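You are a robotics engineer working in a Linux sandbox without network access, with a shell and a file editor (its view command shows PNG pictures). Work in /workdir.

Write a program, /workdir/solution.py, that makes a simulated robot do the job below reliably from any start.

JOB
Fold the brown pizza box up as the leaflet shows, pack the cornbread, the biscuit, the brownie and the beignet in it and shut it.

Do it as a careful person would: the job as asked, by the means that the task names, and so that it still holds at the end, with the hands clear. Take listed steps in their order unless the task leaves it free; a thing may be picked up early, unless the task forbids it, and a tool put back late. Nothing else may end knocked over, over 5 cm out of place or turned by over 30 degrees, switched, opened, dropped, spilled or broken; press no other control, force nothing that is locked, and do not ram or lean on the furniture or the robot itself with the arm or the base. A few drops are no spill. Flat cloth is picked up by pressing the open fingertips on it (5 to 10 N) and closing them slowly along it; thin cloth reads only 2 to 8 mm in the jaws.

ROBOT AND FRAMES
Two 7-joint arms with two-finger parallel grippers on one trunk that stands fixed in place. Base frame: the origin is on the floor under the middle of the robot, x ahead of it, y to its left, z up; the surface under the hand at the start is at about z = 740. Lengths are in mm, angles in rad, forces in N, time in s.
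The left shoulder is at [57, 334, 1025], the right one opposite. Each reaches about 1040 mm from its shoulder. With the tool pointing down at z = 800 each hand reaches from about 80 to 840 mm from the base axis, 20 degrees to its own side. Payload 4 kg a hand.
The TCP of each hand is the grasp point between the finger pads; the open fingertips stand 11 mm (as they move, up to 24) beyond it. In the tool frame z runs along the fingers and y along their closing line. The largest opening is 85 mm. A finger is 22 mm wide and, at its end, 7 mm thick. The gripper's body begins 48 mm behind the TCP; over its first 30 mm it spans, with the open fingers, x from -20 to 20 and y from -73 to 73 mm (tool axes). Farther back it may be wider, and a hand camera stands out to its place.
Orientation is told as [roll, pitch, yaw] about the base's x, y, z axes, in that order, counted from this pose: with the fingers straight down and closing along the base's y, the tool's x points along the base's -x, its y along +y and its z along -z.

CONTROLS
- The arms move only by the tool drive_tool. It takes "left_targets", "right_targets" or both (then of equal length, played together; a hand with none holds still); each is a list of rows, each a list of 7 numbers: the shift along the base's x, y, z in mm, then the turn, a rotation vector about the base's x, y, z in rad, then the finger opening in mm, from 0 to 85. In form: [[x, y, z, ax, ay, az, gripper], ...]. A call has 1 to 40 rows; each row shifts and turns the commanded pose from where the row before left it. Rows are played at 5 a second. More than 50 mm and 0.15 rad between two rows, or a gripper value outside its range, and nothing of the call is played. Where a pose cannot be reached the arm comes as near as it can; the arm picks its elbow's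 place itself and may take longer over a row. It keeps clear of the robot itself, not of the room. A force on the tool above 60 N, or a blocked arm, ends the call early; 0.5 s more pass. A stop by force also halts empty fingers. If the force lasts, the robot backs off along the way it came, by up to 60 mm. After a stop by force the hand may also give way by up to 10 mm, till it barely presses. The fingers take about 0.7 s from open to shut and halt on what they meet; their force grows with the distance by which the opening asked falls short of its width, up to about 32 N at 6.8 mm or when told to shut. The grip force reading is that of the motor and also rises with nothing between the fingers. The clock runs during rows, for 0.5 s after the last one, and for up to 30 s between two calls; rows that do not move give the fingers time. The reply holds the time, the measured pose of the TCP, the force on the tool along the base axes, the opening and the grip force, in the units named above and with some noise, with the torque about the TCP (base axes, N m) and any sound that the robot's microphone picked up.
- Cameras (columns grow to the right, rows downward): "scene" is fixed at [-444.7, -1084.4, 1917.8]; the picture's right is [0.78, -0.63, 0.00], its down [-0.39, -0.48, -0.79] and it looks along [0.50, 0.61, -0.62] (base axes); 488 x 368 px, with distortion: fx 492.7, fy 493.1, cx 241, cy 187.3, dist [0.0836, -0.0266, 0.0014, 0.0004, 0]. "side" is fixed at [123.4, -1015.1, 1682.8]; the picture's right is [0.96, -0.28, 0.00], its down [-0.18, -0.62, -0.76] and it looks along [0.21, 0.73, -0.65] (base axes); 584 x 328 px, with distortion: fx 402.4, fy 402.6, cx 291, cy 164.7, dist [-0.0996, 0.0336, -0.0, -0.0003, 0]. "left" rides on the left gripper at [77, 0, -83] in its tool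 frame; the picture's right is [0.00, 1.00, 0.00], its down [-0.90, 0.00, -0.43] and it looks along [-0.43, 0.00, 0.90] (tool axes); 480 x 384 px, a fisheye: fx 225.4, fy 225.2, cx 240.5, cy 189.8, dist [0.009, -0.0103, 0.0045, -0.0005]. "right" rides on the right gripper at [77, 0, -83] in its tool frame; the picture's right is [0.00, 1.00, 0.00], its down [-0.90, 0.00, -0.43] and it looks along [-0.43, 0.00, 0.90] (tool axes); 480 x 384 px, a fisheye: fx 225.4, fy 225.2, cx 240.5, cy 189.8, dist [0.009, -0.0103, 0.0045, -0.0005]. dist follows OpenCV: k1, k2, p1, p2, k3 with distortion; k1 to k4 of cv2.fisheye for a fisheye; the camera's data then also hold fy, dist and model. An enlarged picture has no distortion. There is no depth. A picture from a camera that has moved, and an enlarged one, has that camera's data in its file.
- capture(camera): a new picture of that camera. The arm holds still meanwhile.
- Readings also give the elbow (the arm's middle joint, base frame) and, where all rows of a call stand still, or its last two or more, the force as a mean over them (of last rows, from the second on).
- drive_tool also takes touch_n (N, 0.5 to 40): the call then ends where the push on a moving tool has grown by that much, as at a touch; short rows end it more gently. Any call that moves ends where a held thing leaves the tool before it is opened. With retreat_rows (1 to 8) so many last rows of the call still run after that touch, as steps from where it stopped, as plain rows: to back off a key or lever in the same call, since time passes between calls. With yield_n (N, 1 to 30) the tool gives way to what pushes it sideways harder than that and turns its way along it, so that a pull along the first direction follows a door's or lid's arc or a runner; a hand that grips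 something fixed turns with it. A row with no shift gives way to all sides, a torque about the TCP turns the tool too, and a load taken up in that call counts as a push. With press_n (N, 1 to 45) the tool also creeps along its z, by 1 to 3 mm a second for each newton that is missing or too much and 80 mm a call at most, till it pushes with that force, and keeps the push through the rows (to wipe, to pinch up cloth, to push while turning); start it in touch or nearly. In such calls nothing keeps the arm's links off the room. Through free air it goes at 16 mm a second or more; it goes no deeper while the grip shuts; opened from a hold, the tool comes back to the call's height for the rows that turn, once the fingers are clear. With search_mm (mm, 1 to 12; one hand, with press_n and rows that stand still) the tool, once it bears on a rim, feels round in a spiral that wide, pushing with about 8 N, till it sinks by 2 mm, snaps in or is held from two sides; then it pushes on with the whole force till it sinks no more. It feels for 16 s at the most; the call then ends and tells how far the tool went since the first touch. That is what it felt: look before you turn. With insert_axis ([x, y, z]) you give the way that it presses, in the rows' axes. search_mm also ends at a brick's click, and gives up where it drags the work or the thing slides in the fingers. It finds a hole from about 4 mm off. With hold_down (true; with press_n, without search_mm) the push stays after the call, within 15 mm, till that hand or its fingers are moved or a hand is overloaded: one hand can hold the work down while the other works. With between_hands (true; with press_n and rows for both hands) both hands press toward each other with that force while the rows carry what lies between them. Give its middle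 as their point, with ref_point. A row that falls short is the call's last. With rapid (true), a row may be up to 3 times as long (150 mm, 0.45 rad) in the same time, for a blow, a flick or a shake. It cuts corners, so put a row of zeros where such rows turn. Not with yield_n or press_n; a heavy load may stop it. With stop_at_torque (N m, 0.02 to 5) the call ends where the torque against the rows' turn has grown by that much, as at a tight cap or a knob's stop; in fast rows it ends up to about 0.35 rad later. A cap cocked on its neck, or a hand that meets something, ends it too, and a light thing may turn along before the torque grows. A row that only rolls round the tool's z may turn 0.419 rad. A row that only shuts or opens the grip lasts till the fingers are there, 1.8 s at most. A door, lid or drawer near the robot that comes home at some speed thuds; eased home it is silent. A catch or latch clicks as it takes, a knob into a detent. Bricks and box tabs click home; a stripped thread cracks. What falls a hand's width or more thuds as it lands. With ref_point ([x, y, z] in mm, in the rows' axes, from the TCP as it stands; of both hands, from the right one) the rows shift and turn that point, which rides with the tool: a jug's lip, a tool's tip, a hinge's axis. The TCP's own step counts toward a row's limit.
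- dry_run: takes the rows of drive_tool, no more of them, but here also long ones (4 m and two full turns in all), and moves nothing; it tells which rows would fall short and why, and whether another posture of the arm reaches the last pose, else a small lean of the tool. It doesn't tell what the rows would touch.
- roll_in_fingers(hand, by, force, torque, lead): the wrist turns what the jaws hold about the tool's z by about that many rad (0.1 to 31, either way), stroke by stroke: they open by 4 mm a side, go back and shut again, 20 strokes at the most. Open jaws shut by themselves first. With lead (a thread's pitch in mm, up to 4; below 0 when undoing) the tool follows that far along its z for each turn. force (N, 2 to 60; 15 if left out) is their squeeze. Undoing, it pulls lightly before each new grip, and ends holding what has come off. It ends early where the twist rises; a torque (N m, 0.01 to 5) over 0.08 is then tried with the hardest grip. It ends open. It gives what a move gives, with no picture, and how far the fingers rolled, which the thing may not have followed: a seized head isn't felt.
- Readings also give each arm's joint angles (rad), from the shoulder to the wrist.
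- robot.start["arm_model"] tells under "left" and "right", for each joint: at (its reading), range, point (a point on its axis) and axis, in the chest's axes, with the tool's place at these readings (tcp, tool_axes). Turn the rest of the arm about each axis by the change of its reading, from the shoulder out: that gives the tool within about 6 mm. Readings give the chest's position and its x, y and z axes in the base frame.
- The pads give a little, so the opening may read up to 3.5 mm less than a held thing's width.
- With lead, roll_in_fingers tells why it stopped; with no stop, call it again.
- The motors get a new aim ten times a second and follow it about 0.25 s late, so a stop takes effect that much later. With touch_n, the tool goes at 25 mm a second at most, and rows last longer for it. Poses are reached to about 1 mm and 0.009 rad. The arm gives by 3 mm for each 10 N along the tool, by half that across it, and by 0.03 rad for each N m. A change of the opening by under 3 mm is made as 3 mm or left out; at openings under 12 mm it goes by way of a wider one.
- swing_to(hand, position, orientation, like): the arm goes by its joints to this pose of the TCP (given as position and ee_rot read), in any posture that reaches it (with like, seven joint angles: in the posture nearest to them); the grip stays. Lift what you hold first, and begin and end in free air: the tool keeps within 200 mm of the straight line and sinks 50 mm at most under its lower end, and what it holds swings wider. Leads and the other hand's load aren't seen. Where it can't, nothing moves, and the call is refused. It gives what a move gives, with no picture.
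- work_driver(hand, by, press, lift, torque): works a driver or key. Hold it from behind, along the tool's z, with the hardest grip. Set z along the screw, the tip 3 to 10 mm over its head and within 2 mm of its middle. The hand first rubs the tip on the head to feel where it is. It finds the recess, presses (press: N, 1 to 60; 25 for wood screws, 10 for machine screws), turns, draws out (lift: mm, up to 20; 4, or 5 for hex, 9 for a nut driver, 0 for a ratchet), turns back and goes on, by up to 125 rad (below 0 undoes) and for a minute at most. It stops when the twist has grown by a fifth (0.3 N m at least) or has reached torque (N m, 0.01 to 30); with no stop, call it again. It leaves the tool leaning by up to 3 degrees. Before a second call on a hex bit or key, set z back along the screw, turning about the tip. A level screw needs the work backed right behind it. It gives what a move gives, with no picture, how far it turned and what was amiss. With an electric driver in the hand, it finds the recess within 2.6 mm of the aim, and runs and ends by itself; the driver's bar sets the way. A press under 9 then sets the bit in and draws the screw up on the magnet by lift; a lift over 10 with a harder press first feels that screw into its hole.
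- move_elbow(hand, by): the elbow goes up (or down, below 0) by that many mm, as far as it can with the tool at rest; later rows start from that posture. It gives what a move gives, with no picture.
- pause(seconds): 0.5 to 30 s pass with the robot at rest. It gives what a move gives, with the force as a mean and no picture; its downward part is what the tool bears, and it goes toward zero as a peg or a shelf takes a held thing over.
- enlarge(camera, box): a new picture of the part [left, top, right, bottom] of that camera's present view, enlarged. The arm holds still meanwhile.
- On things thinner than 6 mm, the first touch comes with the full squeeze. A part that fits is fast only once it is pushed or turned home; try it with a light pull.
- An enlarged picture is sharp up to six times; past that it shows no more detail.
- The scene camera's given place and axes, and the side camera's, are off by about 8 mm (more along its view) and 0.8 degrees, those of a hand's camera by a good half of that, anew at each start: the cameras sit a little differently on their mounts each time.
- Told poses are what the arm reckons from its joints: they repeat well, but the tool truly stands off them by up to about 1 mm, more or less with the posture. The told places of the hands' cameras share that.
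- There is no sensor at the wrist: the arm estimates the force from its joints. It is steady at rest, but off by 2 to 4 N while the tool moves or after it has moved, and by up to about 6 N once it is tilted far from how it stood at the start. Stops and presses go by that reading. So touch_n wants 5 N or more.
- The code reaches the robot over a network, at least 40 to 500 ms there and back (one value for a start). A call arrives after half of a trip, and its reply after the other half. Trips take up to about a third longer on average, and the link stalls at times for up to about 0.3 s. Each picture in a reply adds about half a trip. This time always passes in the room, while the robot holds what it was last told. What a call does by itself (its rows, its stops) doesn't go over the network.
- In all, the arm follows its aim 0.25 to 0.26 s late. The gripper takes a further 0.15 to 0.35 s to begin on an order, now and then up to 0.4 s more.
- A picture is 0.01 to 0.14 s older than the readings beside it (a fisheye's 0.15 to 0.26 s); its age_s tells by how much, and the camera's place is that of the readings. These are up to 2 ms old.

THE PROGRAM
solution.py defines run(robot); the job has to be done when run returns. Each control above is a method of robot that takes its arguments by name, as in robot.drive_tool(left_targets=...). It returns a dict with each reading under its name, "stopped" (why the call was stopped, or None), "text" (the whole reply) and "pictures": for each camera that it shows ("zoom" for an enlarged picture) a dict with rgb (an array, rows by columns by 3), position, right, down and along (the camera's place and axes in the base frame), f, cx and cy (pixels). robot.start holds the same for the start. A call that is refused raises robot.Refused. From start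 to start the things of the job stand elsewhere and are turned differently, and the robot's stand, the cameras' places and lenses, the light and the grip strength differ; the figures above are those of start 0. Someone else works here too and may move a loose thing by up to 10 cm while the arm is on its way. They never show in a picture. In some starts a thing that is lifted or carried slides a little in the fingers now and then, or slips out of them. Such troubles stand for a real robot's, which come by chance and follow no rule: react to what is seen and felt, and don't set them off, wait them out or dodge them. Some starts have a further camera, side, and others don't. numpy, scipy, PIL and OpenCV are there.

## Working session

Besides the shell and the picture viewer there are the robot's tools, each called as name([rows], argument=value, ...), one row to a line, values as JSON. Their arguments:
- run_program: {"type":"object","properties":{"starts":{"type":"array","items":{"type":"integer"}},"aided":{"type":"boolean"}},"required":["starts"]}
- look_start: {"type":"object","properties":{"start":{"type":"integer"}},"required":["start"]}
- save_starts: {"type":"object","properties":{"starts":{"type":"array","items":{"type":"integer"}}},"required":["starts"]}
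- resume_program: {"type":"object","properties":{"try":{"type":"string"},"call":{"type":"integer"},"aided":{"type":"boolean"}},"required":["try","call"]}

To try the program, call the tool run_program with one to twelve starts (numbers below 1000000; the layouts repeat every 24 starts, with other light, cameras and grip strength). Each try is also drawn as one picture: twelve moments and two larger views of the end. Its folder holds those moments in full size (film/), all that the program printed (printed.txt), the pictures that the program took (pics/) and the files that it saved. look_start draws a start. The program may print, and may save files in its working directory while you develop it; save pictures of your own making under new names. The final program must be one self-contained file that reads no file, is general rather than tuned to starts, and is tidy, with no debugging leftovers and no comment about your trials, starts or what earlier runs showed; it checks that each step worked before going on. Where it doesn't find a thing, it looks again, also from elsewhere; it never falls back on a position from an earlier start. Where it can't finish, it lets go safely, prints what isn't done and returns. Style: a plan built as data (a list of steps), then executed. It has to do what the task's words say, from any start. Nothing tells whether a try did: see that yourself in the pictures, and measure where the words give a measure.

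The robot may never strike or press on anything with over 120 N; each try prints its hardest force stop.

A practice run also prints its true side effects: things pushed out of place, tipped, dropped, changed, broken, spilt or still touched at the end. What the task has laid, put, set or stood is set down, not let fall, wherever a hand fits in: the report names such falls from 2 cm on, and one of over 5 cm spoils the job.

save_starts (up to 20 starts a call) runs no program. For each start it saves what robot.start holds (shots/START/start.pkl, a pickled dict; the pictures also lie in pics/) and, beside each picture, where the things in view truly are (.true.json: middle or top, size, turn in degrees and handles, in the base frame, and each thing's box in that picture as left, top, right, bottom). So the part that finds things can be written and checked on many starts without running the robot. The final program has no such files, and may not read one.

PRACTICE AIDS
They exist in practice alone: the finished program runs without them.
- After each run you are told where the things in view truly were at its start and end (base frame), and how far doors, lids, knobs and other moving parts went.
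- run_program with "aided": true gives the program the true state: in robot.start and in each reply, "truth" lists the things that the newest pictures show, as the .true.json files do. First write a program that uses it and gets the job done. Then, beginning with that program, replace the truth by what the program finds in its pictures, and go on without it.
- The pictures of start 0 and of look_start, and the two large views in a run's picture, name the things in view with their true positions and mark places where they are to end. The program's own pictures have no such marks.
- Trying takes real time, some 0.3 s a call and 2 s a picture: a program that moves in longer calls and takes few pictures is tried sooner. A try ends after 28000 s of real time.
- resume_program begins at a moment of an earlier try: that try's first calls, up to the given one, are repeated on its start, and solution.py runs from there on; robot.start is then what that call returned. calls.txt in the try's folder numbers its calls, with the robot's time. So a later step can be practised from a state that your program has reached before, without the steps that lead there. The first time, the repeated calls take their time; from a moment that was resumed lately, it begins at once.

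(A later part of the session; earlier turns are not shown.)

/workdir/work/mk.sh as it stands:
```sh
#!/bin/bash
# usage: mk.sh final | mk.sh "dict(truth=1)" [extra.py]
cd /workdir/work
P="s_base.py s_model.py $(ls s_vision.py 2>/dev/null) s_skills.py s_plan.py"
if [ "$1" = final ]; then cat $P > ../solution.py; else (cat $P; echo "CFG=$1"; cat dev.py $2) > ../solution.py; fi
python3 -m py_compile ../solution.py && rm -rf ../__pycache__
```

View /workdir/runs/062_start110/film.png

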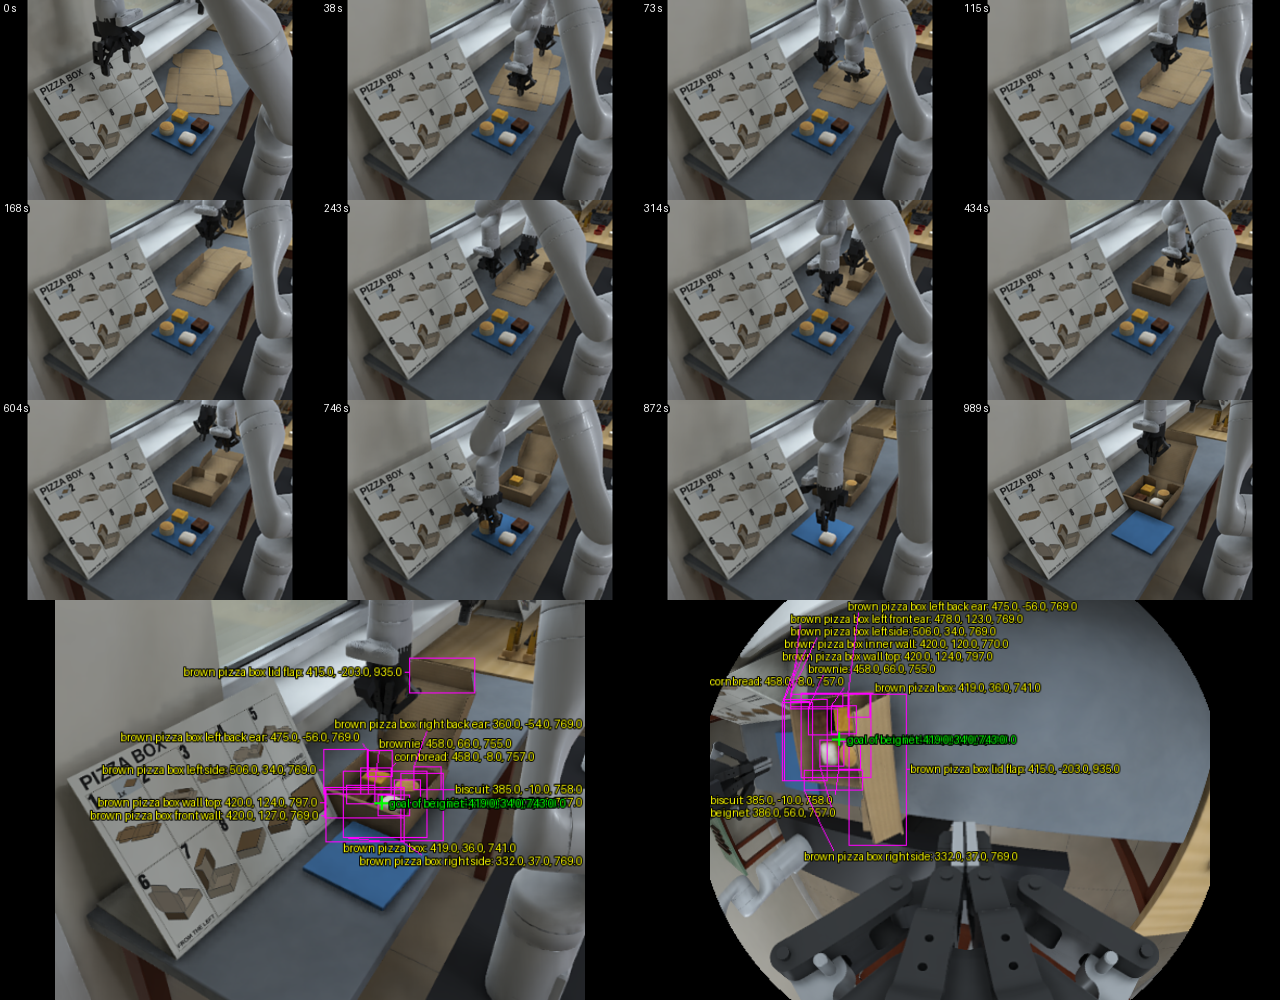

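```bash
cd /workdir/work; sed -n '442,560p' ../runs/062_start110/log.txt | cut -c1-260
```

```text
===== 15 pack the beignet t843.8 real 2054
 t848 tra seek:1067 l[-107,288,189] F[2,-1,1] w0/28 | 
FOOD 72 beig[321.6 261.6   3.3]r10e[ 0.6 -0.4] 
GRIP Grip(heading=np.float64(183.2702429041968), lean=2, width=54)
 t852 tra pack:1189 l[-106,320,137] F[1,-1,2] w66/0 | 
FOOD 73 still (array([ 0. , -0.6, -1.4]), array([ 0.6, -1. ])) 
GRIP Grip(heading=np.float64(181.8727202276298), lean=2, width=54)
 t854 tra pack:1192 l[-107,318,103] F[1,-1,2] w66/0 | 
 t856 tra pack:1193 l[-107,319,51] F[1,-0,1] w66/0 | 
FOOD 74 still (array([ 1.7, -1.2, -0.3]), array([ 2.2, -2.2])) 
 t858 set grasp:1127 l[-107,319,48] F[1,-0,1] w52/0 | 
 t861 gra grasp:1128 l[-107,319,34] F[-0,1,2] w52/0 | 
 t863 gra grasp:1129 l[-106,319,20] F[1,-1,11] w53/5 e[1,0,3] | beig(321,261,764,0)
 t865 gra grasp:1133 l[-106,319,22] F[2,-1,1] w52/2 | beig(320,262,765,3)
 t866 gra grasp:1136 l[-106,319,22] F[2,-1,1] w52/1 | 
 t867 gra grasp:1136 l[-106,319,22] F[2,-1,1] w52/2 | 
 t869 gra grasp:1136 l[-106,319,22] F[2,-1,1] w52/2 | 
 t870 gra grasp:1136 l[-106,319,22] F[2,-1,1] w52/1 | 
 t872 tra carry:1177 l[-107,319,82] F[1,0,-1] w52/0 r[1,-330,270] F[-1,-1,-0] w0/29 | beig(319,262,764,0)
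 t872 tra carry:1177 l[-107,319,82] F[1,0,-1] w52/0 | 
FOOD 75 hand beignet -0.91 1.00 [319.0, 262.0, 764.0] 
FOOD 76 hand beignet -0.92 1.00 [319.0, 262.0, 764.0] 
PRINT pack the beignet: the beignet is not in the hand
 t875 set let_go:215 l[-107,319,87] F[1,0,-1] w72/0 | 
 t877 tra recover:1287 l[-107,319,130] F[2,-1,-0] w72/0 r[1,-330,270] F[-1,-1,-0] w0/29 | 
 t878 tra watch:693 l[-107,319,130] F[2,-1,-0] w72/0 r[1,-330,270] F[-1,-1,-0] w0/29 | 
 t881 tra watch:696 l[0,19,175] F[0,0,2] w0/26 r[0,-330,270] F[-1,-2,-1] w0/28 | 
LOOK 77 [424.1 -59.1  -0.8] err [ 1.6 -0.3  0. ] lE[191,145,1380] j1 1.0 j7 -2.1 rE[124,-420,1431] j1 -0.9 j7 0.3 
 t885 tra seek:1067 l[-37,390,190] F[2,-1,1] w0/26 | 
FOOD 78 beig[320.6 261.7   2. ]r10e[ 1.6 -0.3] 
GRIP Grip(heading=np.float64(181.99296115880938), lean=4, width=54)
 t889 tra pack:1189 l[-107,320,139] F[2,-1,0] w67/0 | 
FOOD 79 still (array([ 0.2, -0.6,  0.5]), array([ 1.8, -0.9])) 
GRIP Grip(heading=np.float64(182.4546171752835), lean=2, width=54)
 t891 tra pack:1192 l[-107,319,103] F[-0,0,0] w67/0 | 
 t892 tra pack:1193 l[-107,319,52] F[2,1,2] w67/0 | 
FOOD 80 still (array([ 4. , -0.9,  0.3]), array([ 5.8, -1.8])) 
 t895 set grasp:1127 l[-108,319,48] F[2,1,2] w52/0 | 
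 t898 gra grasp:1128 l[-108,319,33] F[2,1,2] w52/0 | 
 t900 gra grasp:1129 l[-107,319,20] F[-0,1,10] w54/6 e[1,-0,3] | beig(320,260,764,1)
 t902 gra grasp:1133 l[-108,319,22] F[1,-0,-0] w53/2 | beig(319,261,768,0)
 t903 gra grasp:1136 l[-108,319,22] F[1,-0,-0] w53/3 | beig(319,261,767,0)
 t904 gra grasp:1136 l[-107,319,22] F[1,-0,-0] w53/3 | 
 t906 gra grasp:1136 l[-107,319,22] F[1,-0,-0] w53/3 | 
 t907 gra grasp:1136 l[-107,319,22] F[1,-0,-0] w53/3 | 
 t908 tra carry:1177 l[-108,318,82] F[2,1,1] w53/3 | beig(319,260,827,0)
FOOD 81 hand beignet 1.00 1.00 [319.0, 260.0, 827.0] 
 t912 tra carry:1177 l[-36,141,81] F[-0,0,0] w53/3 | beig(390,81,826,0)
FOOD 82 hand beignet 1.00 1.00 [390.0, 81.0, 826.0] 
LOOK 83 [423.6 -59.3  -0.7] err [ 1.1 -0.4  0.1] lE[179,139,1380] j1 1.0 j7 -1.7 rE[124,-420,1431] j1 -0.9 j7 0.3 
 t915 tra carry:1177 l[-37,35,82] F[2,1,1] w53/2 | beig(387,-32,828,1)
FOOD 84 hand beignet 1.00 1.00 [387.0, -32.0, 828.0] 
 t919 set set_down:1183 l[-36,35,25] F[1,-2,2] w53/3 | beig(388,-32,771,1)
 t921 set set_down:1184 l[-36,34,17] F[1,-0,-0] w53/2 | beig(388,-32,763,1)
 t923 set let_go:215 l[-36,34,19] F[1,-0,-0] w60/0 | beig(389,-32,757,0)
 t925 tra set_down:1186 l[-36,36,111] F[2,-1,0] w60/0 | 
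 t926 tra watch:693 l[-36,36,130] F[1,-1,-1] w60/0 r[-0,-330,271] F[-1,-1,-0] w0/29 | 
 t927 tra watch:696 l[-1,20,175] F[-0,0,-0] w0/26 r[0,-329,270] F[-1,-1,-1] w0/29 | 
LOOK 85 [424.1 -59.1  -0.8] err [ 1.7 -0.2  0. ] lE[166,116,1371] j1 1.1 j7 -2.0 rE[127,-421,1430] j1 -0.9 j7 0.3 
FOOD 86 corn[ 462.1 -102.3    0. ]r3e[ 2.1 -6.3] bisc[388.1 -96.3  -1.5]r3e[0.1 0.7] brow[461.6 -22.3  90. ]r3e[ 0.6 -1.3] beig[391.1 -31.8   1.5]r3e[2.1 0.2] 
  -> True {'FR': 90, 'WT': 90, 'IW': 90, 'BW': 43, 'flap': 56, 'NW': 90, 'nwg': 90, 'nbe': 83, 'nfe': 90, 'FW': 90, 'fwg': 92, 'fbe': 83, 'ffe': 90}
===== 16 check the packing t927.3 real 2258
 t931 tra watch:693 l[-1,20,175] F[-0,0,-0] w0/26 r[-0,-330,270] F[-1,-1,-1] w0/29 | 
 t932 tra watch:696 l[0,20,175] F[1,0,1] w0/26 r[-0,-330,270] F[-1,-1,-1] w0/29 | 
LOOK 87 [424.1 -59.3  -0.7] err [ 1.7 -0.4  0. ] lE[165,115,1371] j1 1.1 j7 -2.0 rE[125,-421,1431] j1 -0.9 j7 0.3 
FOOD 88 corn[ 461.1 -102.     0. ]r3e[ 1.1 -6. ] bisc[388.6 -97.    3. ]r3e[0.6 0. ] brow[462.1 -21.5  90. ]r3e[ 1.1 -0.5] beig[391.1 -32.    0. ]r3e[2.1 0. ] 
  -> True {'FR': 90, 'WT': 90, 'IW': 90, 'BW': 43, 'flap': 56, 'NW': 90, 'nwg': 90, 'nbe': 83, 'nfe': 90, 'FW': 90, 'fwg': 92, 'fbe': 83, 'ffe': 90}
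===== 17 shut the lid t932.1 real 2270
 t936 tra hover:705 l[0,81,120] F[-0,0,0] w0/26 r[0,-331,261] F[-0,-0,-1] w0/29 | 
LOOK 89 [423.7 -60.5  -0.7] err [ 1.2 -1.6  0.1] lE[265,275,1388] j1 0.3 j7 -0.9 rE[131,-437,1425] j1 -0.9 j7 0.3 
 t939 tra shut_lid:1037 l[-0,80,78] F[1,-2,2] w0/26 r[-0,-300,110] F[1,-1,-1] w0/29 | 
 t943 pre shut_lid:1038 l[-0,79,65] F[1,1,10] w0/26 e[0,-1,4] r[0,-237,123] F[2,-0,-2] w0/28 | 
 t945 pre shut_lid:1038 l[0,78,55] F[0,-1,6] w0/26 | beig(389,-25,757,0) bisc(388,-89,758,0) box(423,-51,741,-1,0) brow(461,-14,755,0) corn(460,-88,757,0)
 t946 pre shut_lid:1038 l[-2,80,41] F[2,-3,5] w0/26 | beig(389,-15,757,0) bisc(388,-79,758,0) box(422,-39,741,-1,0) brow(461,-4,755,0) corn(460,-77,757,0) lid8
 t948 pre shut_lid:1038 l[-1,80,35] F[2,-4,15] w0/26 e[1,-2,6] | beig(389,-10,757,0) bisc(388,-75,758,0) box(422,-35,741,-1,0) brow(461,0,755,0) corn(460,-73,757,0)
 t949 pre shut_lid:1038 l[-1,79,35] F[-1,-1,26] w0/26 e[1,-2,11] | IW97 WT82
 t952  shut_lid:1039 r[1,-110,141] F[0,-1,-1] w30/0 | IW94 WT86 flap47 lid19
 t955  shut_lid:1040 r[0,-73,84] F[-1,-2,0] w85/1 | BW90 IW93 WT88 fbe90 lid34 nbe90
 t958 tra shut_lid:1041 l[0,141,78] F[-0,1,1] w0/26 | IW92 WT87 beig(388,-2,757,0) bisc(388,-67,758,0) box(422,-26,741,0,0) brow(460,9,755,0) corn(460,-64,757,0) lid27
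 t960  shut_lid:1042 r[3,-61,70] F[-3,-9,20] w85/0 e[3,-2,8] | lid37
 t963  shut_lid:1043 l[1,90,60] F[1,7,-0] w0/26 e[1,3,-1] | beig(388,-1,757,0) bisc(388,-66,758,0) box(422,-25,741,0,0) brow(460,10,755,0) corn(460,-63,757,0) lid29
 t965  shut_lid:1044 r[1,-54,43] F[2,-4,0] w85/0 | BW76 beig(386,55,757,0) bisc(386,-11,758,0) box(420,35,741,0,0) brow(458,65,755,0) corn(459,-9,757,0) fbe89 lid18 nbe89
 t968 tra shut_lid:1045 l[0,141,97] F[1,0,-0] w0/26 | box(419,35,741,0,0) brow(458,66,755,0)
 t969  shut_lid:1046 r[0,-54,32] F[-0,-3,-0] w85/1 | BW77 bisc(386,-10,758,0) corn(458,-9,757,0) lid16
 t978  shut_lid:1047 l[-0,141,97] F[1,0,-0] w0/27 r[-0,-54,32] F[-1,-2,-0] w85/0 | box(419,35,741,-1,0)
 t982 tra shut_lid:1048 r[1,-74,122] F[2,-1,-1] w85/0 | BW66 beig(386,56,757,0) bisc(385,-10,758,0) box(419,36,741,-1,0) corn(458,-8,757,0) flap48 lid18
 t983 tra watch:693 l[-0,140,130] F[3,-0,1] w0/26 r[0,-74,130] F[-1,-1,-0] w85/0 | 
 t985 tra watch:696 l[-0,20,175] F[2,-0,2] w0/26 r[0,-331,270] F[-2,-1,-0] w0/27 | BW40 fbe85 flap47 lid12 nbe85
LOOK 90 [420.5  23.4  -0.8] err [  1.7 -12.2   0. ] lid=87 flap=88 nwg=90 fwg=84 lE[160,104,1366] j1 1.2 j7 -1.9 rE[131,-397,1434] j1 -0.7 j7 0.4 
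 t988 tra watch:696 l[1,20,175] F[1,-2,1] w0/26 r[0,-329,269] F[-1,-1,-0] w0/27 | 
LOOK 91 [420.8  36.5  -0.8] err [2.1 0.9 0.2] lid=89 flap=88 nwg=90 fwg=83 lE[156,152,1394] j1 1.1 j7 -1.8 rE[122,-374,1439] j1 -0.5 j7 0.2 
  -> True {'FR': 90, 'WT': 90, 'IW': 90, 'BW': 89, 'lid': 89, 'flap': 88, 'NW': 90, 'nwg': 90, 'nbe': 83, 'nfe': 90, 'FW': 90, 'fwg': 83, 'fbe': 83, 'ffe': 90}
PRINT The box is folded, packed and shut.
```

```bash
cd /workdir/work; cat s_vision.py
```

```text
# ---------------------------------------------------------------- seeing

LEAST_STEP = 0.04
LEAFLET_INSET = 260  # from the table's near edge
TONES = {"table": (0, 0, 0), "board": (-0.19, 0.01, 0), "card": (0.17, 0.02, 0.02),
         **{name: kind.tone for name, kind in FOODS.items()}}


def sample(image, pixels):
    pixels = np.asarray(pixels, np.float32)
    flat = pixels.reshape(-1, pixels.shape[-2], 2)
    return cv2.remap(image, flat, None, cv2.INTER_LINEAR).reshape(pixels.shape[:-1] + image.shape[2:])


class Camera:
    """How far a hand's camera sits off its told pose, and the table's colour in its pictures."""

    def __init__(self):
        self.mount = np.zeros(6)
        self.table_colour = np.full(3, 100.0)


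class View:
    """One picture of a hand's fisheye camera."""

    def __init__(self, hand, camera, picture, pose):
        self.hand, self.camera, self.mount, self.lens = hand, camera, camera.mount, picture
        self.told_axes = np.array([picture["right"], picture["down"], picture["along"]]).T
        self.rgb = cv2.GaussianBlur(picture["rgb"].astype(np.float32), (0, 0), 0.8)
        rows, columns = np.indices(self.rgb.shape[:2])
        self.offsets = np.dstack([(columns - picture["cx"]) / picture["f"], (rows - picture["cy"]) / picture["fy"]])
        clear = np.linalg.norm(self.offsets, axis=2) < 1.03
        (left, row), (right, _) = self.project([pose.position + pose.axes @ (11, y, tip_length(pose.opening))
                                                for y in (-pose.opening / 2, pose.opening / 2)])
        beside_jaws = np.maximum(left - columns, columns - right)
        clear &= rows < row + np.where(beside_jaws < -7, 100, np.clip(beside_jaws - 36, -8, 30))
        self.clear = clear.astype(np.float32)
        self.balance()

    def balance(self):
        """Express each pixel's tone as warmth, greenness and brightness relative to the table."""
        table = self.camera.table_colour
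        red, green, blue = np.moveaxis(self.rgb * (table.mean() / table), 2, 0)
        overexposed = self.rgb[..., 0] > 248  # there, red is reckoned from the other two
        red = np.maximum(red, overexposed * (green + 0.8 * (green - blue)))
        total = red + green + blue + 30
        self.tones = np.dstack([(red - blue) / total, 1.5 * (2 * green - red - blue) / total,
                                0.08 * np.log(total / (table.sum() + 30))]).astype(np.float32)
        self.warmth = np.ascontiguousarray(self.tones[..., 0])

    def likeness(self, name):
        """From -1 to 1: how much nearer each pixel's tone is to this thing's than to any other's."""
        gaps = {thing: np.linalg.norm(self.tones - np.float32(tone), axis=2) for thing, tone in TONES.items()}
        own = gaps.pop(name)
        return np.clip((np.min(list(gaps.values()), 0) - own) / 0.03, -1, 1) * self.clear

    def at(self, image, points):
        """An image's values where these points show; NaN where they do not."""
        pixels = self.project(points)
        return np.where(sample(self.clear, pixels) > 0.99, sample(image, pixels), np.nan)

    def distort(self, angle):
        return angle * np.polyval([*self.lens["dist"][::-1], 1], np.minimum(angle, 1.5) ** 2)

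    def project(self, points, mount=None):
        lens, mount = self.lens, self.mount if mount is None else mount
        local = ((np.asarray(points) - lens["position"]) @ self.told_axes - mount[:3]) @ turn(mount[3:], 1)
        off_axis = np.hypot(local[..., 0], local[..., 1]) + 1e-9
        scale = self.distort(np.arctan2(off_axis, local[..., 2])) / off_axis
        return local[..., :2] * scale[..., None] * (lens["f"], lens["fy"]) + (lens["cx"], lens["cy"])

    def ground(self, height=0):
        """Where the ray of each pixel meets the level this high above the table."""
        radius = np.linalg.norm(self.offsets, axis=2) + 1e-9
        angles = np.linspace(0, 1.5, 60)
        angle = np.interp(radius, self.distort(angles), angles)
        rays = np.dstack([self.offsets * (np.sin(angle) / radius)[..., None], np.cos(angle)])
        rays = rays @ (self.told_axes @ turn(self.mount[3:], 1)).T
        eye = self.lens["position"] + self.told_axes @ self.mount[:3]
        return eye[:2] + rays[..., :2] * ((eye[2] - TABLE - height) / np.maximum(-rays[..., 2:], 0.05))

    def cover(self, solids):
        """The pixels that solids hide. Each is a stack of rings: (layers, points, 3)."""
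        mask = np.zeros(self.clear.shape, np.uint8)
        ends = np.cumsum([solid.shape[1] for solid in solids])[:-1]
        pixels = (np.clip(self.project(np.hstack(solids)), -2000, 2000) * 8).astype(np.int32)
        for rings in np.split(pixels, ends, axis=1):
            for ring in rings:
                cv2.fillPoly(mask, [np.ascontiguousarray(ring)], 1, shift=3)
        return mask

    def silhouette(self, solids):
        """Ring points on the visible outline of solids: their indices and outward normals."""
        covered = self.cover(solids).astype(np.float32)
        rings = [self.project(solid) for solid in solids]
        ahead, behind = (np.hstack([np.roll(ring, k, 1) - ring for ring in rings]).mean(0) * -k for k in (-1, 1))
        lengths = np.linalg.norm(ahead, axis=1) * np.linalg.norm(behind, axis=1)
        straight = np.flatnonzero((lengths > 0.5) & ((ahead * behind).sum(1) > 0.9 * lengths))
        normals = (ahead + behind)[straight] @ [[0, 1], [-1, 0]]
        normals /= np.linalg.norm(normals, axis=1, keepdims=True)
        points, normals = np.r_[straight, straight], np.r_[normals, -normals]
        pixels = np.hstack(rings)
        layers = (pixels[:, points] * normals).sum(2).argmax(0)
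        probes = pixels[layers, points][:, None] + normals[:, None] * np.array([-3, 2.5, 5])[:, None]
        inside = sample(covered, probes) > 0.5
        keep = inside[:, 0] & ~inside[:, 1:].any(1) & (sample(self.clear, probes) > 0.99).all(1)
        return layers[keep], points[keep], normals[keep]

    def edges(self, pixels, normals, reach):
        """How far along each normal the warmth steps down most, and by how much."""
        steps = np.arange(-reach - 2.5, reach + 2.6, 0.5)
        line = pixels[:, None] + normals[:, None] * steps[:, None]
        profile = np.mean([sample(self.warmth, line + normals[:, None, ::-1] * (k, -k)) for k in (-1.5, 0, 1.5)], 0)
        drop = cv2.filter2D(profile, -1, np.array([[1, 2, 2, 1, 0, -1, -2, -2, -1]]) / 6)
        best = drop[:, 5:-5].argmax(1) + 5
        before, top, after = (drop[np.arange(len(drop)), best + k] for k in (-1, 0, 1))
        return steps[best] + np.clip(0.25 * (after - before) / np.maximum(2 * top - before - after, 1e-6), -0.5, 0.5), top


def climb(score, state, steps, rounds):
    """Pattern search: move along one axis at a time while the score grows, then halve the steps."""
    best, steps = score(state), np.array(steps, float)
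    for _ in range(rounds):
        moves = [np.eye(len(state))[i] * steps[i] * sign for i in np.flatnonzero(steps) for sign in (1, -1)]
        for _ in range(12):
            scores = [score(state + move) for move in moves]
            if max(scores) <= best:
                break
            best, state = max(scores), state + moves[int(np.argmax(scores))]
        steps /= 2
    return state


def fit_outline(shape, state, spread, views, reaches=(8, 5, 3, 2, 2)):
    """Fit the outline of shape(state) to where the warmth steps down in the views.

    `spread` tells how far each number of the state may be off. With twelve more numbers in
    it, the mounts of both cameras are fitted too. Returns the state and the share of the
    outline that lies on an edge."""
    size, spread = len(state), np.asarray(spread, float)
    mounts = {view.hand: view.mount for view in views}
    values = np.concatenate([state, *[mounts.get(hand, np.zeros(6)) for hand in HANDS]])
    prior, free, share = values.copy(), np.flatnonzero(spread), 0.0

    def pixels(values, picks):
        points = np.hstack(shape(values[:size]))
        return [view.project(points[layer, index], values[size + 6 * HANDS.index(view.hand):][:6])
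                for view, (layer, index, _) in picks]

    for reach in reaches:
        solids = shape(values[:size])
        picks = [(view, view.silhouette(solids)) for view in views]
        picks = [(view, pick) for view, pick in picks if len(pick[0])]
        if sum(len(pick[0]) for _, pick in picks) < 15:
            return state, 0.0
        now = pixels(values, picks)
        misses, drops = np.hstack([view.edges(at, pick[2], reach) for at, (view, pick) in zip(now, picks)])
        now, normals = np.vstack(now), np.vstack([pick[2] for _, pick in picks])
        slopes = np.array([((np.vstack(pixels(values + np.eye(len(values))[i] * 0.05, picks)) - now) * normals).sum(1)
                           for i in free]).T / 0.05
        change, stiffness = np.zeros(len(free)), 4 / spread[free] ** 2
        for _ in range(6):
            left_over = misses - slopes @ change
            weights = (drops > LEAST_STEP) / (1 + (left_over / (0.3 * reach)) ** 2) ** 2
            weighted = slopes.T * weights
            change = np.linalg.solve(weighted @ slopes + np.diag(stiffness),
                                     weighted @ misses + stiffness * (prior - values)[free])
        values[free] += change
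        share = np.mean((drops > LEAST_STEP) & (np.abs(left_over) < 1.5))
        for hand, mount in mounts.items():
            mount[:] = values[size + 6 * HANDS.index(hand):][:6]
    return values[:size], share


def ring(outline, spacing=5):
    corners = np.array(outline, float)
    return np.vstack([np.linspace(a, b, int(np.linalg.norm(b - a) / spacing) + 1, endpoint=False)
                      for a, b in zip(corners, np.roll(corners, -1, 0))])


def stack(rings, heights):
    return np.array([np.c_[points, np.full(len(points), z)] for points, z in zip(rings, heights)])


FLAT_SOLIDS = {name: stack([ring(panel.outline)] * 3, (0, CARD / 2, CARD)) for name, panel in PANELS.items()}


def box_shape(state):
    box = Box()
    box.state = state
    return [FLAT_SOLIDS[name] @ axes.T + shift for name, (axes, shift) in box.bends().items()]


def level(xs, ys, height):
    return np.dstack([*np.meshgrid(xs, ys, indexing="ij"), np.full((len(xs), len(ys)), TABLE + height)])


def seen_mean(layers):
    """The mean of the values that were seen, 0 where there is none."""
    return np.nansum(layers, 0) / np.maximum(np.isfinite(layers).sum(0), 1)


def footprint(box, xs, ys):
    """The cells of a grid on the table that lie under the box."""
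    mask = np.zeros((len(xs), len(ys)), np.uint8)
    for solid in box_shape(box.state):
        cells = (solid[0, :, 1::-1] - (ys[0], xs[0])) / (xs[1] - xs[0])
        cv2.fillPoly(mask, [np.round(cells).astype(np.int32)], 1)
    return mask


def grown(mask, cells):
    return cv2.dilate(mask.astype(np.uint8), np.ones((2 * cells + 1,) * 2))


def overlap(solids, images):
    """The sum of each view's image over the pixels that the solids cover."""
    return sum(float(image[view.cover(solids) > 0].sum()) for view, image in images.items())


def find_blank(views):
    """The flat blank, as the place where its shape is warmest against its surroundings."""
    xs, ys, around = np.arange(50, 950, 4), np.arange(-950, 550, 4), np.arange(-420, 421, 4)
    layers = np.array([view.at(view.warmth, level(xs, ys, CARD)) for view in views])
    warmth = np.clip(seen_mean(layers), -0.1, 0.2).astype(np.float32)
    best, box = 0.05, None
    for yaw in range(-60, 61, 2):
        inside = footprint(Box(yaw=yaw), around, around)
        rim, margin = (grown(1 - inside, 5) & inside), grown(inside, 5) - inside
        contrast = cv2.filter2D(warmth, -1, rim / rim.sum() - margin / margin.sum())
        i, j = np.unravel_index(contrast.argmax(), contrast.shape)
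        if contrast[i, j] > best:
            best, box = contrast[i, j], Box(xs[i], ys[j], yaw)
    if box is None:
        raise Trouble("the blank is not in sight")
    return box


def calibrate(cameras, views, box):
    """Take the cameras' mounts and the table's colour from views of the flat blank."""
    for camera in cameras.values():
        camera.mount[:] = 0
    spread = np.r_[20, 20, 5, np.zeros(len(box.angles)), [5, 5, 5, 0.5, 0.5, 0.5] * 2]
    box.state, _ = fit_outline(box_shape, box.state, spread, views, (12, 8, 5, 3, 2, 2))
    for view in views:
        state, share = fit_outline(box_shape, box.state, spread[:3], [view])
        if share < 0.4 or np.abs(state - box.state).max() > 4:
            raise Trouble("the views of the blank do not agree")
    for hand, camera in cameras.items():
        margins = []
        for view in [view for view in views if view.hand == hand]:
            inside = view.cover(box_shape(box.state))
            margin = (grown(inside, 25) > grown(inside, 5)) & (view.clear > 0)
            margins.append(view.rgb[margin & (view.warmth < np.median(view.warmth[inside > 0]) - 0.11)])
        camera.table_colour = np.median(np.vstack(margins), 0)
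    for view in views:
        view.balance()


def map_table(views, box):
    """The x of the table's near edge, and the y at which other things begin to stand on it."""
    xs, ys = box.place[0] + np.arange(-400, 400, 3), box.place[1] + np.arange(-700, 700, 3)
    layers = np.array([np.abs(view.at(view.warmth, level(xs, ys, 0))) for view in views])
    blank = grown(footprint(box, xs, ys), 3) > 0
    bare = (layers < 0.028).any(0) & ~blank
    taken = np.isfinite(layers).any(0) & ~bare & ~blank
    first = 4 + np.argmax([(bare[i + 2] & bare[i + 4] & taken[i - 2] & taken[i - 4]).sum()
                           for i in range(4, len(xs) // 2)])
    things = cv2.erode(taken[first + 5:first + 100].astype(np.uint8), np.ones((5, 5))).any(0)
    return xs[first], min(ys[things & (ys > box.place[1])], default=ys[-1]) - 6


def track_box(box, views, table_edge, loose, unsure):
    """Fit the box to new views. Unsure panels may stand at any angle, loose ones a little off."""
    images = {view: np.clip((view.warmth - 0.08) / 0.04, -1, view.ground()[..., 0] > table_edge) * view.clear
              for view in views}
    names = ["x", "y", "yaw", *box.angles]
    expected = box.state

    def score(state):
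        return overlap(box_shape(state), images) - 3 * np.abs(state - expected).sum()

    state = climb(score, expected, np.r_[16, 16, 4, np.zeros(len(box.angles))], 3)
    for name in list(unsure) * 2:
        state = max((np.where(np.array(names) == name, angle, state)
                     for angle in (box.angles[name], *range(0, 91, 6))), key=score)
    if unsure:
        state = climb(score, state, [4, 4, 1] + [4 * (name in unsure) for name in box.angles], 2)
    spread = [10, 10, 3] + [10 if name in unsure else 3 * (name in loose) for name in box.angles]
    state, _ = fit_outline(box_shape, state, spread, views)
    covered = overlap(box_shape(state), {view: np.abs(image) for view, image in images.items()})
    if overlap(box_shape(state), images) < 0.7 * covered or covered < 2000:
        raise Trouble("the box is not in sight")
    box.state = np.r_[state[:3], np.maximum(state[3:], 0)]


def food_shape(kind, place, rest):
    """A pastry as a stack of rounded rectangles."""
    bearings = np.arange(7.5, 360, 15)
    rim = np.c_[cos(bearings), sin(bearings)]
    outline = ring(np.sign(rim) * (np.array(kind.size[:2]) / 2 - kind.corner) + kind.corner * rim, 4)
    rings = [outline * scale for scale in (kind.top, 1, 1, kind.top)]
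    return [Frame(*place).world(stack(rings, rest + kind.size[2] * np.array([0.03, 0.35, 0.65, 0.97])))]


def spot_food(view, name, box, table_edge):
    """Where a pastry lies in a view, or None."""
    kind, likeness = FOODS[name], view.likeness(name)
    xs, ys = table_edge + np.arange(6, 380, 3), view.lens["position"][1] + np.arange(-240, 240, 3)
    on_table = view.ground()[..., 0] > table_edge
    alike = view.at(np.maximum(likeness, 0) * on_table, level(xs, ys, kind.size[2] + BOARD / 2))
    radii = 3 * np.hypot(*np.mgrid[-17:18, -17:18])

    def mean(area):
        seen = cv2.filter2D(np.isfinite(alike).astype(np.float32), -1, area / area.sum())
        return cv2.filter2D(np.nan_to_num(alike), -1, area / area.sum()) / np.maximum(seen, 0.5)

    contrast = cv2.blur(mean(radii < 20) - 2 * mean((radii > 38) & (radii < 52)), (3, 3))
    blobs = cv2.morphologyEx((alike > 0).astype(np.uint8), cv2.MORPH_OPEN, np.ones((3, 3)))
    _, labels, sizes, _ = cv2.connectedComponentsWithStats(blobs)
    too_large = 3 * sizes[:, 2:4].max(1)[labels] > 100
    at_leaflet = (xs[:, None] > table_edge + LEAFLET_INSET) & (footprint(box, xs, ys) == 0)
    contrast[too_large | at_leaflet] = 0
    i, j = np.unravel_index(contrast.argmax(), contrast.shape)
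    if contrast[i, j] < 0.5:
        return None
    food = Food(name, xs[i], ys[j])
    beside = food.world(stack([ring(mirrored([(38, -38), (38, 38)]))], [BOARD]))
    if np.all(np.abs(box.local(food.origin)[:2]) < 86):
        food.rest = CARD
    elif seen_mean(np.sign(view.at(view.likeness("board"), beside).ravel())) > -0.6:
        food.rest = BOARD
    images = {view: cv2.GaussianBlur(likeness, (0, 0), 2.5)}

    def shape(place):
        return food_shape(kind, place, food.rest)

    def score(place):
        return overlap([solid[-1 if food.is_rounded else 0:] for solid in shape(place)], images)

    starts = [climb(score, food.place + (0, 0, yaw), (4, 4, 0), 2) for yaw in range(0, 180, 15)]
    food.place = climb(score, max(starts, key=score), (2, 2, 6), 3)
    if food.rest != CARD:
        food.place, _ = fit_outline(shape, food.place, (5, 5, 20), [view], (5, 3, 2))
    return food
```

```bash
cd /workdir/work; for d in ../runs/062_start* ../runs/057_start* ../runs/051_start*; do echo -n "$(basename $d) "; awk '/===== .* shut the lid/{f=1} f' $d/log.txt | awk '/^LOOK/&&!a{a=1; match($0,/err \[[^]]*\]/); printf "%s ", substr($0,RSTART,RLENGTH)} / pre shut/{match($0,/l\[[^]]*\] F\[[^]]*\]/); s=s" "substr($0,RSTART,RLENGTH); if(match($0,/box\([^)]*\)/)) s=s" B"} END{print s}'; done | cut -c1-220
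```

```text
062_start110 err [ 1.2 -1.6  0.1]  l[-0,79,65] F[1,1,10] l[0,78,55] F[0,-1,6] B l[-2,80,41] F[2,-3,5] B l[-1,80,35] F[2,-4,15] B l[-1,79,35] F[-1,-1,26]
062_start111 err [ 0.3 -0.5  0.2]  l[-0,80,64] F[-2,1,8] l[-0,79,64] F[-3,1,21] l[-0,79,64] F[-2,1,24]
062_start112 err [0.7 1.6 0.5]  l[-0,80,64] F[0,1,10] l[-0,80,64] F[-0,1,19] l[-0,79,64] F[-1,1,28]
062_start113 err [ 2.7  0.9 -0. ]  l[0,80,64] F[-3,-1,9] l[0,79,64] F[-3,-1,23] l[-0,79,64] F[-3,-1,27]
062_start114 err [-0.5  1.  -0.2]  l[0,80,64] F[-1,2,11] l[0,79,64] F[-2,2,30]
062_start115 err [ 0.8  0.2 -0. ]  l[0,80,65] F[-1,1,10] l[0,79,64] F[-1,2,22] l[0,79,64] F[-1,2,29]
062_start116 err [-1.5  1.8  0.1]  l[-0,80,63] F[-1,-0,9] l[-0,80,63] F[-1,1,19] l[-0,79,63] F[-1,1,25]
062_start117 err [-0.5  2.1  0.1]  l[0,80,64] F[-0,-1,7] l[0,81,63] F[-1,0,19] l[0,80,63] F[0,1,23]
062_start118 err [ 1.8  0.9 -0.4]  l[-1,79,65] F[-3,1,10] l[-1,79,64] F[-4,3,26]
062_start119 err [-0.3  0.5 -0.1]  l[-0,80,65] F[2,-0,10] l[-0,79,64] F[-1,1,34] l[-0,79,65] F[1,-0,27]
062_start120 err [-0.  -1.1  0.2]  l[-0,80,65] F[-2,1,11] l[-0,79,64] F[-2,0,21] l[-0,79,64] F[-2,1,27]
062_start121 err [ 1.9  0.8 -0.1]  l[-0,80,65] F[-0,1,10] l[-0,80,64] F[-1,1,27]
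057_start86 err [ 0.8  1.6 -0.1]  l[-1,80,64] F[-1,3,7] l[-1,80,64] F[-2,4,17] l[-1,80,64] F[-1,3,20]
057_start87 err [-1.5  1.4 -0.1]  l[-1,80,64] F[-2,1,8] l[-1,79,64] F[-2,3,24] l[-1,79,64] F[-0,1,27]
057_start88 err [-0.6  3.   0.3]  l[-0,80,64] F[3,0,7] l[0,80,63] F[1,4,31]
057_start89 err [ 0.5  0.3 -0.2]  l[1,80,64] F[-2,2,10] l[1,80,64] F[-1,2,19] l[1,80,64] F[-1,2,23]
057_start90 err [ 1.4  0.  -0. ]  l[0,80,64] F[-1,2,11] l[-0,80,64] F[-0,4,23] l[0,79,64] F[-1,2,27]
057_start91 err [ 1.8  0.6 -0.2]  l[-0,79,65] F[-2,-0,15] l[-0,79,64] F[-1,-1,23] l[-0,79,64] F[-0,-1,29]
057_start92 err [-0.4  1.1  0.1]  l[0,80,64] F[-1,2,10] l[1,79,64] F[-2,2,24] l[1,79,64] F[-1,1,26]
057_start93 err [0.6 1.  0. ]  l[-1,79,65] F[-1,-1,11] l[-1,79,64] F[-2,-0,24]
057_start94 err [-0.2  1.3 -0.4]  l[1,80,64] F[-0,-0,8] l[1,80,64] F[-1,-2,25]
057_start95 err [ 0.5 -1.  -0.1]  l[0,79,65] F[-3,2,7] l[0,79,65] F[-3,2,24]
057_start96 err [0.2 0.3 0.1]  l[0,79,64] F[-3,0,9] l[1,79,64] F[-2,-1,23] l[1,79,64] F[-2,-1,24]
057_start97 err [-0.1  0.3  0. ]  l[0,79,64] F[-1,-2,6] l[0,79,64] F[-1,-3,19] l[0,78,63] F[-1,-2,25]
051_start74 err [-2.   1.4  0.4]  l[1,79,64] F[-0,1,10] l[1,78,64] F[1,1,23]
051_start75 
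051_start76 
051_start77 err [0.5 2.1 0.4]  l[0,80,64] F[1,1,8] l[0,79,63] F[1,1,21] l[0,79,63] F[1,-0,26]
051_start78 
051_start79 err [ 0.4 -0.  -0. ]  l[0,80,64] F[-0,6,10] l[0,79,64] F[-2,5,21] l[0,80,64] F[-2,4,25]
051_start80 err [-0.2  0.5  0.2]  l[0,80,64] F[-1,2,10] l[0,79,64] F[-3,2,22] l[0,79,64] F[-3,1,25]
051_start81 err [-0.6  1.8  0.4]  l[-0,80,64] F[-2,0,7] l[-0,80,64] F[-6,1,31]
051_start82 err [ 0.6  1.7 -0.2]  l[0,79,64] F[-1,1,10] l[0,79,64] F[-1,1,24] l[0,79,64] F[-0,0,28]
051_start83 err [ 1.2  1.1 -0.3]  l[0,79,64] F[-2,2,10] l[0,79,64] F[-1,1,18] l[0,79,64] F[-2,1,24]
051_start84 err [-0.4  0.1  0.4]  l[1,80,65] F[-2,-1,10] l[1,79,65] F[-2,-2,21] l[1,79,65] F[-2,-2,26]
051_start85 err [-0.3  1.4 -0.2]  l[-0,80,64] F[-4,5,9] l[-0,79,64] F[-5,6,24] l[-0,79,64] F[-6,5,29]
```

```bash
cd /workdir/work; for s in 111 118; do awk '/===== .* shut the lid/{f=1} f' ../runs/062_start$s/log.txt | cut -c1-230; done
```

```text
===== 17 shut the lid t783.6 real 1957
 t787 tra hover:705 l[0,80,121] F[-1,1,-0] w0/18 r[0,-330,259] F[-0,2,-0] w0/19 | 
LOOK 83 [ 373.4 -194.1   -1.3] err [ 0.3 -0.5  0.2] lE[283,256,1374] j1 0.3 j7 -1.3 rE[98,-498,1409] j1 -1.3 j7 0.6 
 t789 tra shut_lid:1037 l[-0,80,78] F[-2,0,-0] w0/18 r[-1,-300,110] F[-1,1,-0] w0/20 | 
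 t793 pre shut_lid:1038 l[-0,80,64] F[-2,1,8] w0/14 e[0,-0,3] r[0,-237,124] F[-1,2,1] w0/20 | 
 t794 pre shut_lid:1038 l[-0,79,64] F[-3,1,21] w0/14 e[0,-1,10] | 
 t795 pre shut_lid:1038 l[-0,79,64] F[-2,1,24] w0/14 e[1,-2,12] | brow(411,-158,755,0) ffe91 nfe91
 t798  shut_lid:1039 r[-1,-110,142] F[-2,0,-1] w30/0 | BW82 lid13
 t800  shut_lid:1040 r[-0,-73,85] F[-1,-0,2] w85/0 | BW90 fbe90 lid49 nbe90
 t804 tra shut_lid:1041 l[-0,142,78] F[-0,-0,-0] w0/18 | beig(340,-157,757,0) bisc(338,-231,758,0) box(373,-193,741,-1,0) brow(412,-157,755,0) corn(411,-232,757,0) ffe90 nfe90
 t805  shut_lid:1042 r[0,-58,62] F[-2,2,2] w85/0 | beig(341,-156,757,0) bisc(339,-230,758,0) box(374,-192,741,-1,0) brow(412,-156,755,0) corn(411,-231,757,0) lid69
 t808  shut_lid:1043 l[0,88,60] F[-0,2,-1] w0/14 | BW89 box(374,-192,741,-2,0) flap101
 t810  shut_lid:1044 r[0,-54,46] F[0,-1,8] w85/1 | BW87 fbe89 flap108 lid85 nbe89
 t812 tra shut_lid:1045 l[0,140,97] F[-1,0,-1] w0/19 | BW88 box(374,-191,741,-2,0) fbe90 flap92 lid86 nbe90
 t814  shut_lid:1046 r[-0,-53,33] F[-1,2,4] w85/0 | NW90 lid94
 t822  shut_lid:1047 l[-0,140,97] F[-1,0,-1] w0/18 r[-0,-53,33] F[-2,2,4] w85/0 | FW90
 t826 tra shut_lid:1048 r[0,-73,123] F[-0,2,0] w85/0 | flap86
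 t826 tra watch:693 l[0,140,130] F[-0,-0,-1] w0/18 r[0,-74,130] F[-1,2,1] w85/0 | 
 t829 tra watch:696 l[0,20,175] F[-1,1,-1] w0/18 r[1,-330,270] F[-0,2,-1] w0/19 | 
LOOK 84 [ 374.5 -190.9   -1.5] err [0.9 0.5 0.1] lid=87 flap=88 nwg=89 fwg=83 lE[161,63,1334] j1 1.2 j7 -2.3 rE[102,-463,1422] j1 -1.2 j7 0.6 
  -> True {'FR': 90, 'WT': 90, 'IW': 90, 'BW': 89, 'lid': 87, 'flap': 88, 'NW': 90, 'nwg': 89, 'nbe': 83, 'nfe': 90, 'FW': 90, 'fwg': 83, 'fbe': 83, 'ffe': 90}
PRINT The box is folded, packed and shut.
===== 17 shut the lid t768.6 real 1803
 t772 tra hover:705 l[0,80,120] F[-1,0,1] w0/21 r[0,-330,260] F[0,1,0] w0/21 | 
LOOK 77 [ 429.5 -102.    -1.1] err [ 1.8  0.9 -0.4] lE[283,287,1379] j1 0.2 j7 -1.1 rE[131,-479,1412] j1 -1.1 j7 0.3 
 t774 tra shut_lid:1037 l[-0,80,77] F[-1,0,1] w0/21 r[-1,-300,110] F[-1,-0,1] w0/21 | 
 t778 pre shut_lid:1038 l[-1,79,65] F[-3,1,10] w0/17 e[-0,-0,4] r[0,-237,124] F[-1,-1,-0] w0/21 | 
 t779 pre shut_lid:1038 l[-1,79,64] F[-4,3,26] w0/17 e[1,-1,12] | ffe91 nfe91
 t782  shut_lid:1039 r[-0,-110,141] F[0,-2,1] w30/0 | BW82 ffe90 lid13 nfe90
 t785  shut_lid:1040 r[0,-73,85] F[0,-1,2] w85/0 | BW90 fbe90 ffe91 lid50 nbe90 nfe91
 t788 tra shut_lid:1041 l[0,142,78] F[1,2,1] w0/22 | beig(396,-66,757,0) ffe90
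 t789  shut_lid:1042 r[1,-59,61] F[0,-2,2] w85/1 | beig(396,-65,757,0) bisc(394,-139,758,0) box(428,-101,741,-1,0) brow(467,-67,755,0) corn(466,-138,757,0) lid70
 t792  shut_lid:1043 l[-0,88,59] F[-0,3,1] w0/16 | beig(396,-64,757,0) bisc(395,-139,758,0) brow(468,-67,755,0) flap100 lid69 nfe90
 t795  shut_lid:1044 r[1,-56,46] F[-2,-5,10] w85/2 | BW87 fbe89 flap102 lid85 nbe89
 t797 tra shut_lid:1045 l[-1,141,97] F[0,-0,0] w0/21 | BW88 beig(396,-63,757,0) bisc(394,-137,758,0) box(428,-99,741,-1,0) brow(468,-65,755,0) corn(466,-136,757,0) fbe90 flap92 lid87 nbe90
 t798  shut_lid:1046 r[1,-54,33] F[-1,-0,4] w85/2 | FW90 lid94
 t807  shut_lid:1047 l[-1,140,97] F[0,-0,0] w0/21 r[1,-54,33] F[-1,-0,4] w85/2 | 
 t810 tra shut_lid:1048 r[1,-75,122] F[1,-0,-0] w85/0 | flap86
 t811 tra watch:693 l[-1,140,130] F[-1,0,-0] w0/21 r[1,-74,130] F[0,-1,-0] w85/0 | 
 t814 tra watch:696 l[-0,20,174] F[-0,-0,1] w0/20 r[-0,-330,270] F[-0,1,0] w0/21 | NW90
LOOK 78 [429.2 -98.9  -1. ] err [ 1.6  0.5 -0.1] lid=87 flap=88 nwg=91 fwg=84 lE[187,106,1357] j1 1.1 j7 -2.1 rE[132,-436,1426] j1 -0.9 j7 0.4 
  -> True {'FR': 90, 'WT': 90, 'IW': 90, 'BW': 89, 'lid': 87, 'flap': 88, 'NW': 90, 'nwg': 91, 'nbe': 83, 'nfe': 90, 'FW': 90, 'fwg': 84, 'fbe': 83, 'ffe': 90}
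PRINT The box is folded, packed and shut.
```

```bash
cd /workdir/work; cat vl.py; echo ----; cat v6.py; echo ----; cat res.py; nproc
```

```text
import pickle,glob,json,time
exec(open('/workdir/work/s_base.py').read()+open('/workdir/work/s_model.py').read()+open('/workdir/work/s_vision.py').read())
from vd import *
np.set_printoptions(precision=2,suppress=True,linewidth=200)
def pose_of(r,h):
    return Pose(np.array(r[h+'_position'],float),Rotation.from_euler('xyz',r[h+'_ee_rot']).as_matrix()@FINGERS_DOWN,r[h+'_gripper_width'])
def start(s):
    st=pickle.load(open(f'/workdir/shots/{s}/start.pkl','rb')); T={}
    for f in glob.glob(f'/workdir/shots/{s}/pics/*.true.json'):
        for t in json.load(open(f))['things']: T[t['name']]=t
    return st,T
def cam_pose(p,w=0):
    C=np.array([p['right'],p['down'],p['along']]).T; T=np.array([[0,1,0],[-.9036,0,-.4284],[-.4284,0,.9036]]).T
    R=C@T.T; return Pose(p['position']-R@[77,0,-83],R,w)
def views_of(d,cams): return [View(c,cams[c],p,cam_pose(p,r.get(c+'_gripper_width',0))) for c,p,r,t in d['shots']]
def true_box(d):
    b=Box(*d['place']); T=dict(d['truth'])
    for n in b.angles:
        if n in T: b.angles[n]=T[n]['now']
    return b
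def draw(v,solids,k=2,img=None):
    im=cv2.resize(v.lens['rgb'] if img is None else img,None,fx=k,fy=k,interpolation=cv2.INTER_CUBIC)
    l,i,n=v.silhouette(solids)
    for p in v.project(np.hstack(solids)[l,i]): cv2.circle(im,tuple(np.round(((p+.5)*k-.5)*8).astype(int)),8,(255,0,0),-1,shift=3)
    return im
----
# tracking after a jump of the box
from vl import *
import sys
rng=np.random.default_rng(0); np.set_printoptions(precision=0)
for run in sys.argv[1:]:
    for f in looks(run)[4:]:
        d=loadlook(f)
        if 'food' in d['kw']: continue
        J=d['job']; cams={h:Camera() for h in HANDS}
        for h in HANDS: cams[h].mount[:],cams[h].table_colour=J['cams'][h]
        V=views_of(d,cams); o=[]
        for k in range(3):
            b=Box(); b.state=J['state'].copy(); a=rng.uniform(0,360); off=np.array([100*cos(a),100*sin(a),rng.uniform(-20,20)]); b.place=b.place+off
            try: track_box(b,V,J['table_edge'],[],[]); e=b.place-J['state'][:3]; o.append('ok' if np.abs(e).max()<4 else f'WRONG{off}{e}')
            except Trouble: o.append(f'lost{off}')
        if o!=['ok']*3: print(f[-11:-4],d['step'][:14],len(V),*o)
----
# usage: res.py RUN STEP [last] [extra cfg] [extra.py] : build solution.py to resume RUN at the start of plan step STEP; prints the call number
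import sys,re,pickle,subprocess,numpy as np
run,step=sys.argv[1],int(sys.argv[2]); last=int(sys.argv[3]) if len(sys.argv)>3 else 99
L=open(f'/workdir/runs/{run}/log.txt').read().split('\n'); i=next(k for k,l in enumerate(L) if l.startswith(f'===== {step} '))
n=[int(l.split()[1]) for l in L[:i] if l.startswith(('LOOK','FOOD'))][-1]
import os; n=int(os.environ.get('LOOK',n))
d=pickle.load(open(f'/workdir/runs/{run}/look{n:03d}.pkl','rb'))
def plain(o):
    if isinstance(o,dict): return {k:plain(v) for k,v in o.items()}
    if isinstance(o,(list,tuple,np.ndarray)): return [plain(v) for v in o]
    return o if isinstance(o,(bool,str,type(None))) else bool(o) if isinstance(o,np.bool_) else round(float(o),2)
C=[l.split() for l in open(f'/workdir/runs/{run}/calls.txt') if l[0].isdigit()]
call=max(int(c[0]) for c in C if c[3].startswith('drive') and float(c[1])<=d['t']+.06)
cfg=f"dict(first={step},last={last},job={plain(d['job'])},{sys.argv[4] if len(sys.argv)>4 else ''})"
subprocess.run(['/workdir/work/mk.sh',cfg,*sys.argv[5:]]); print('resume',run,'call',call,'t',d['t'])
2
```

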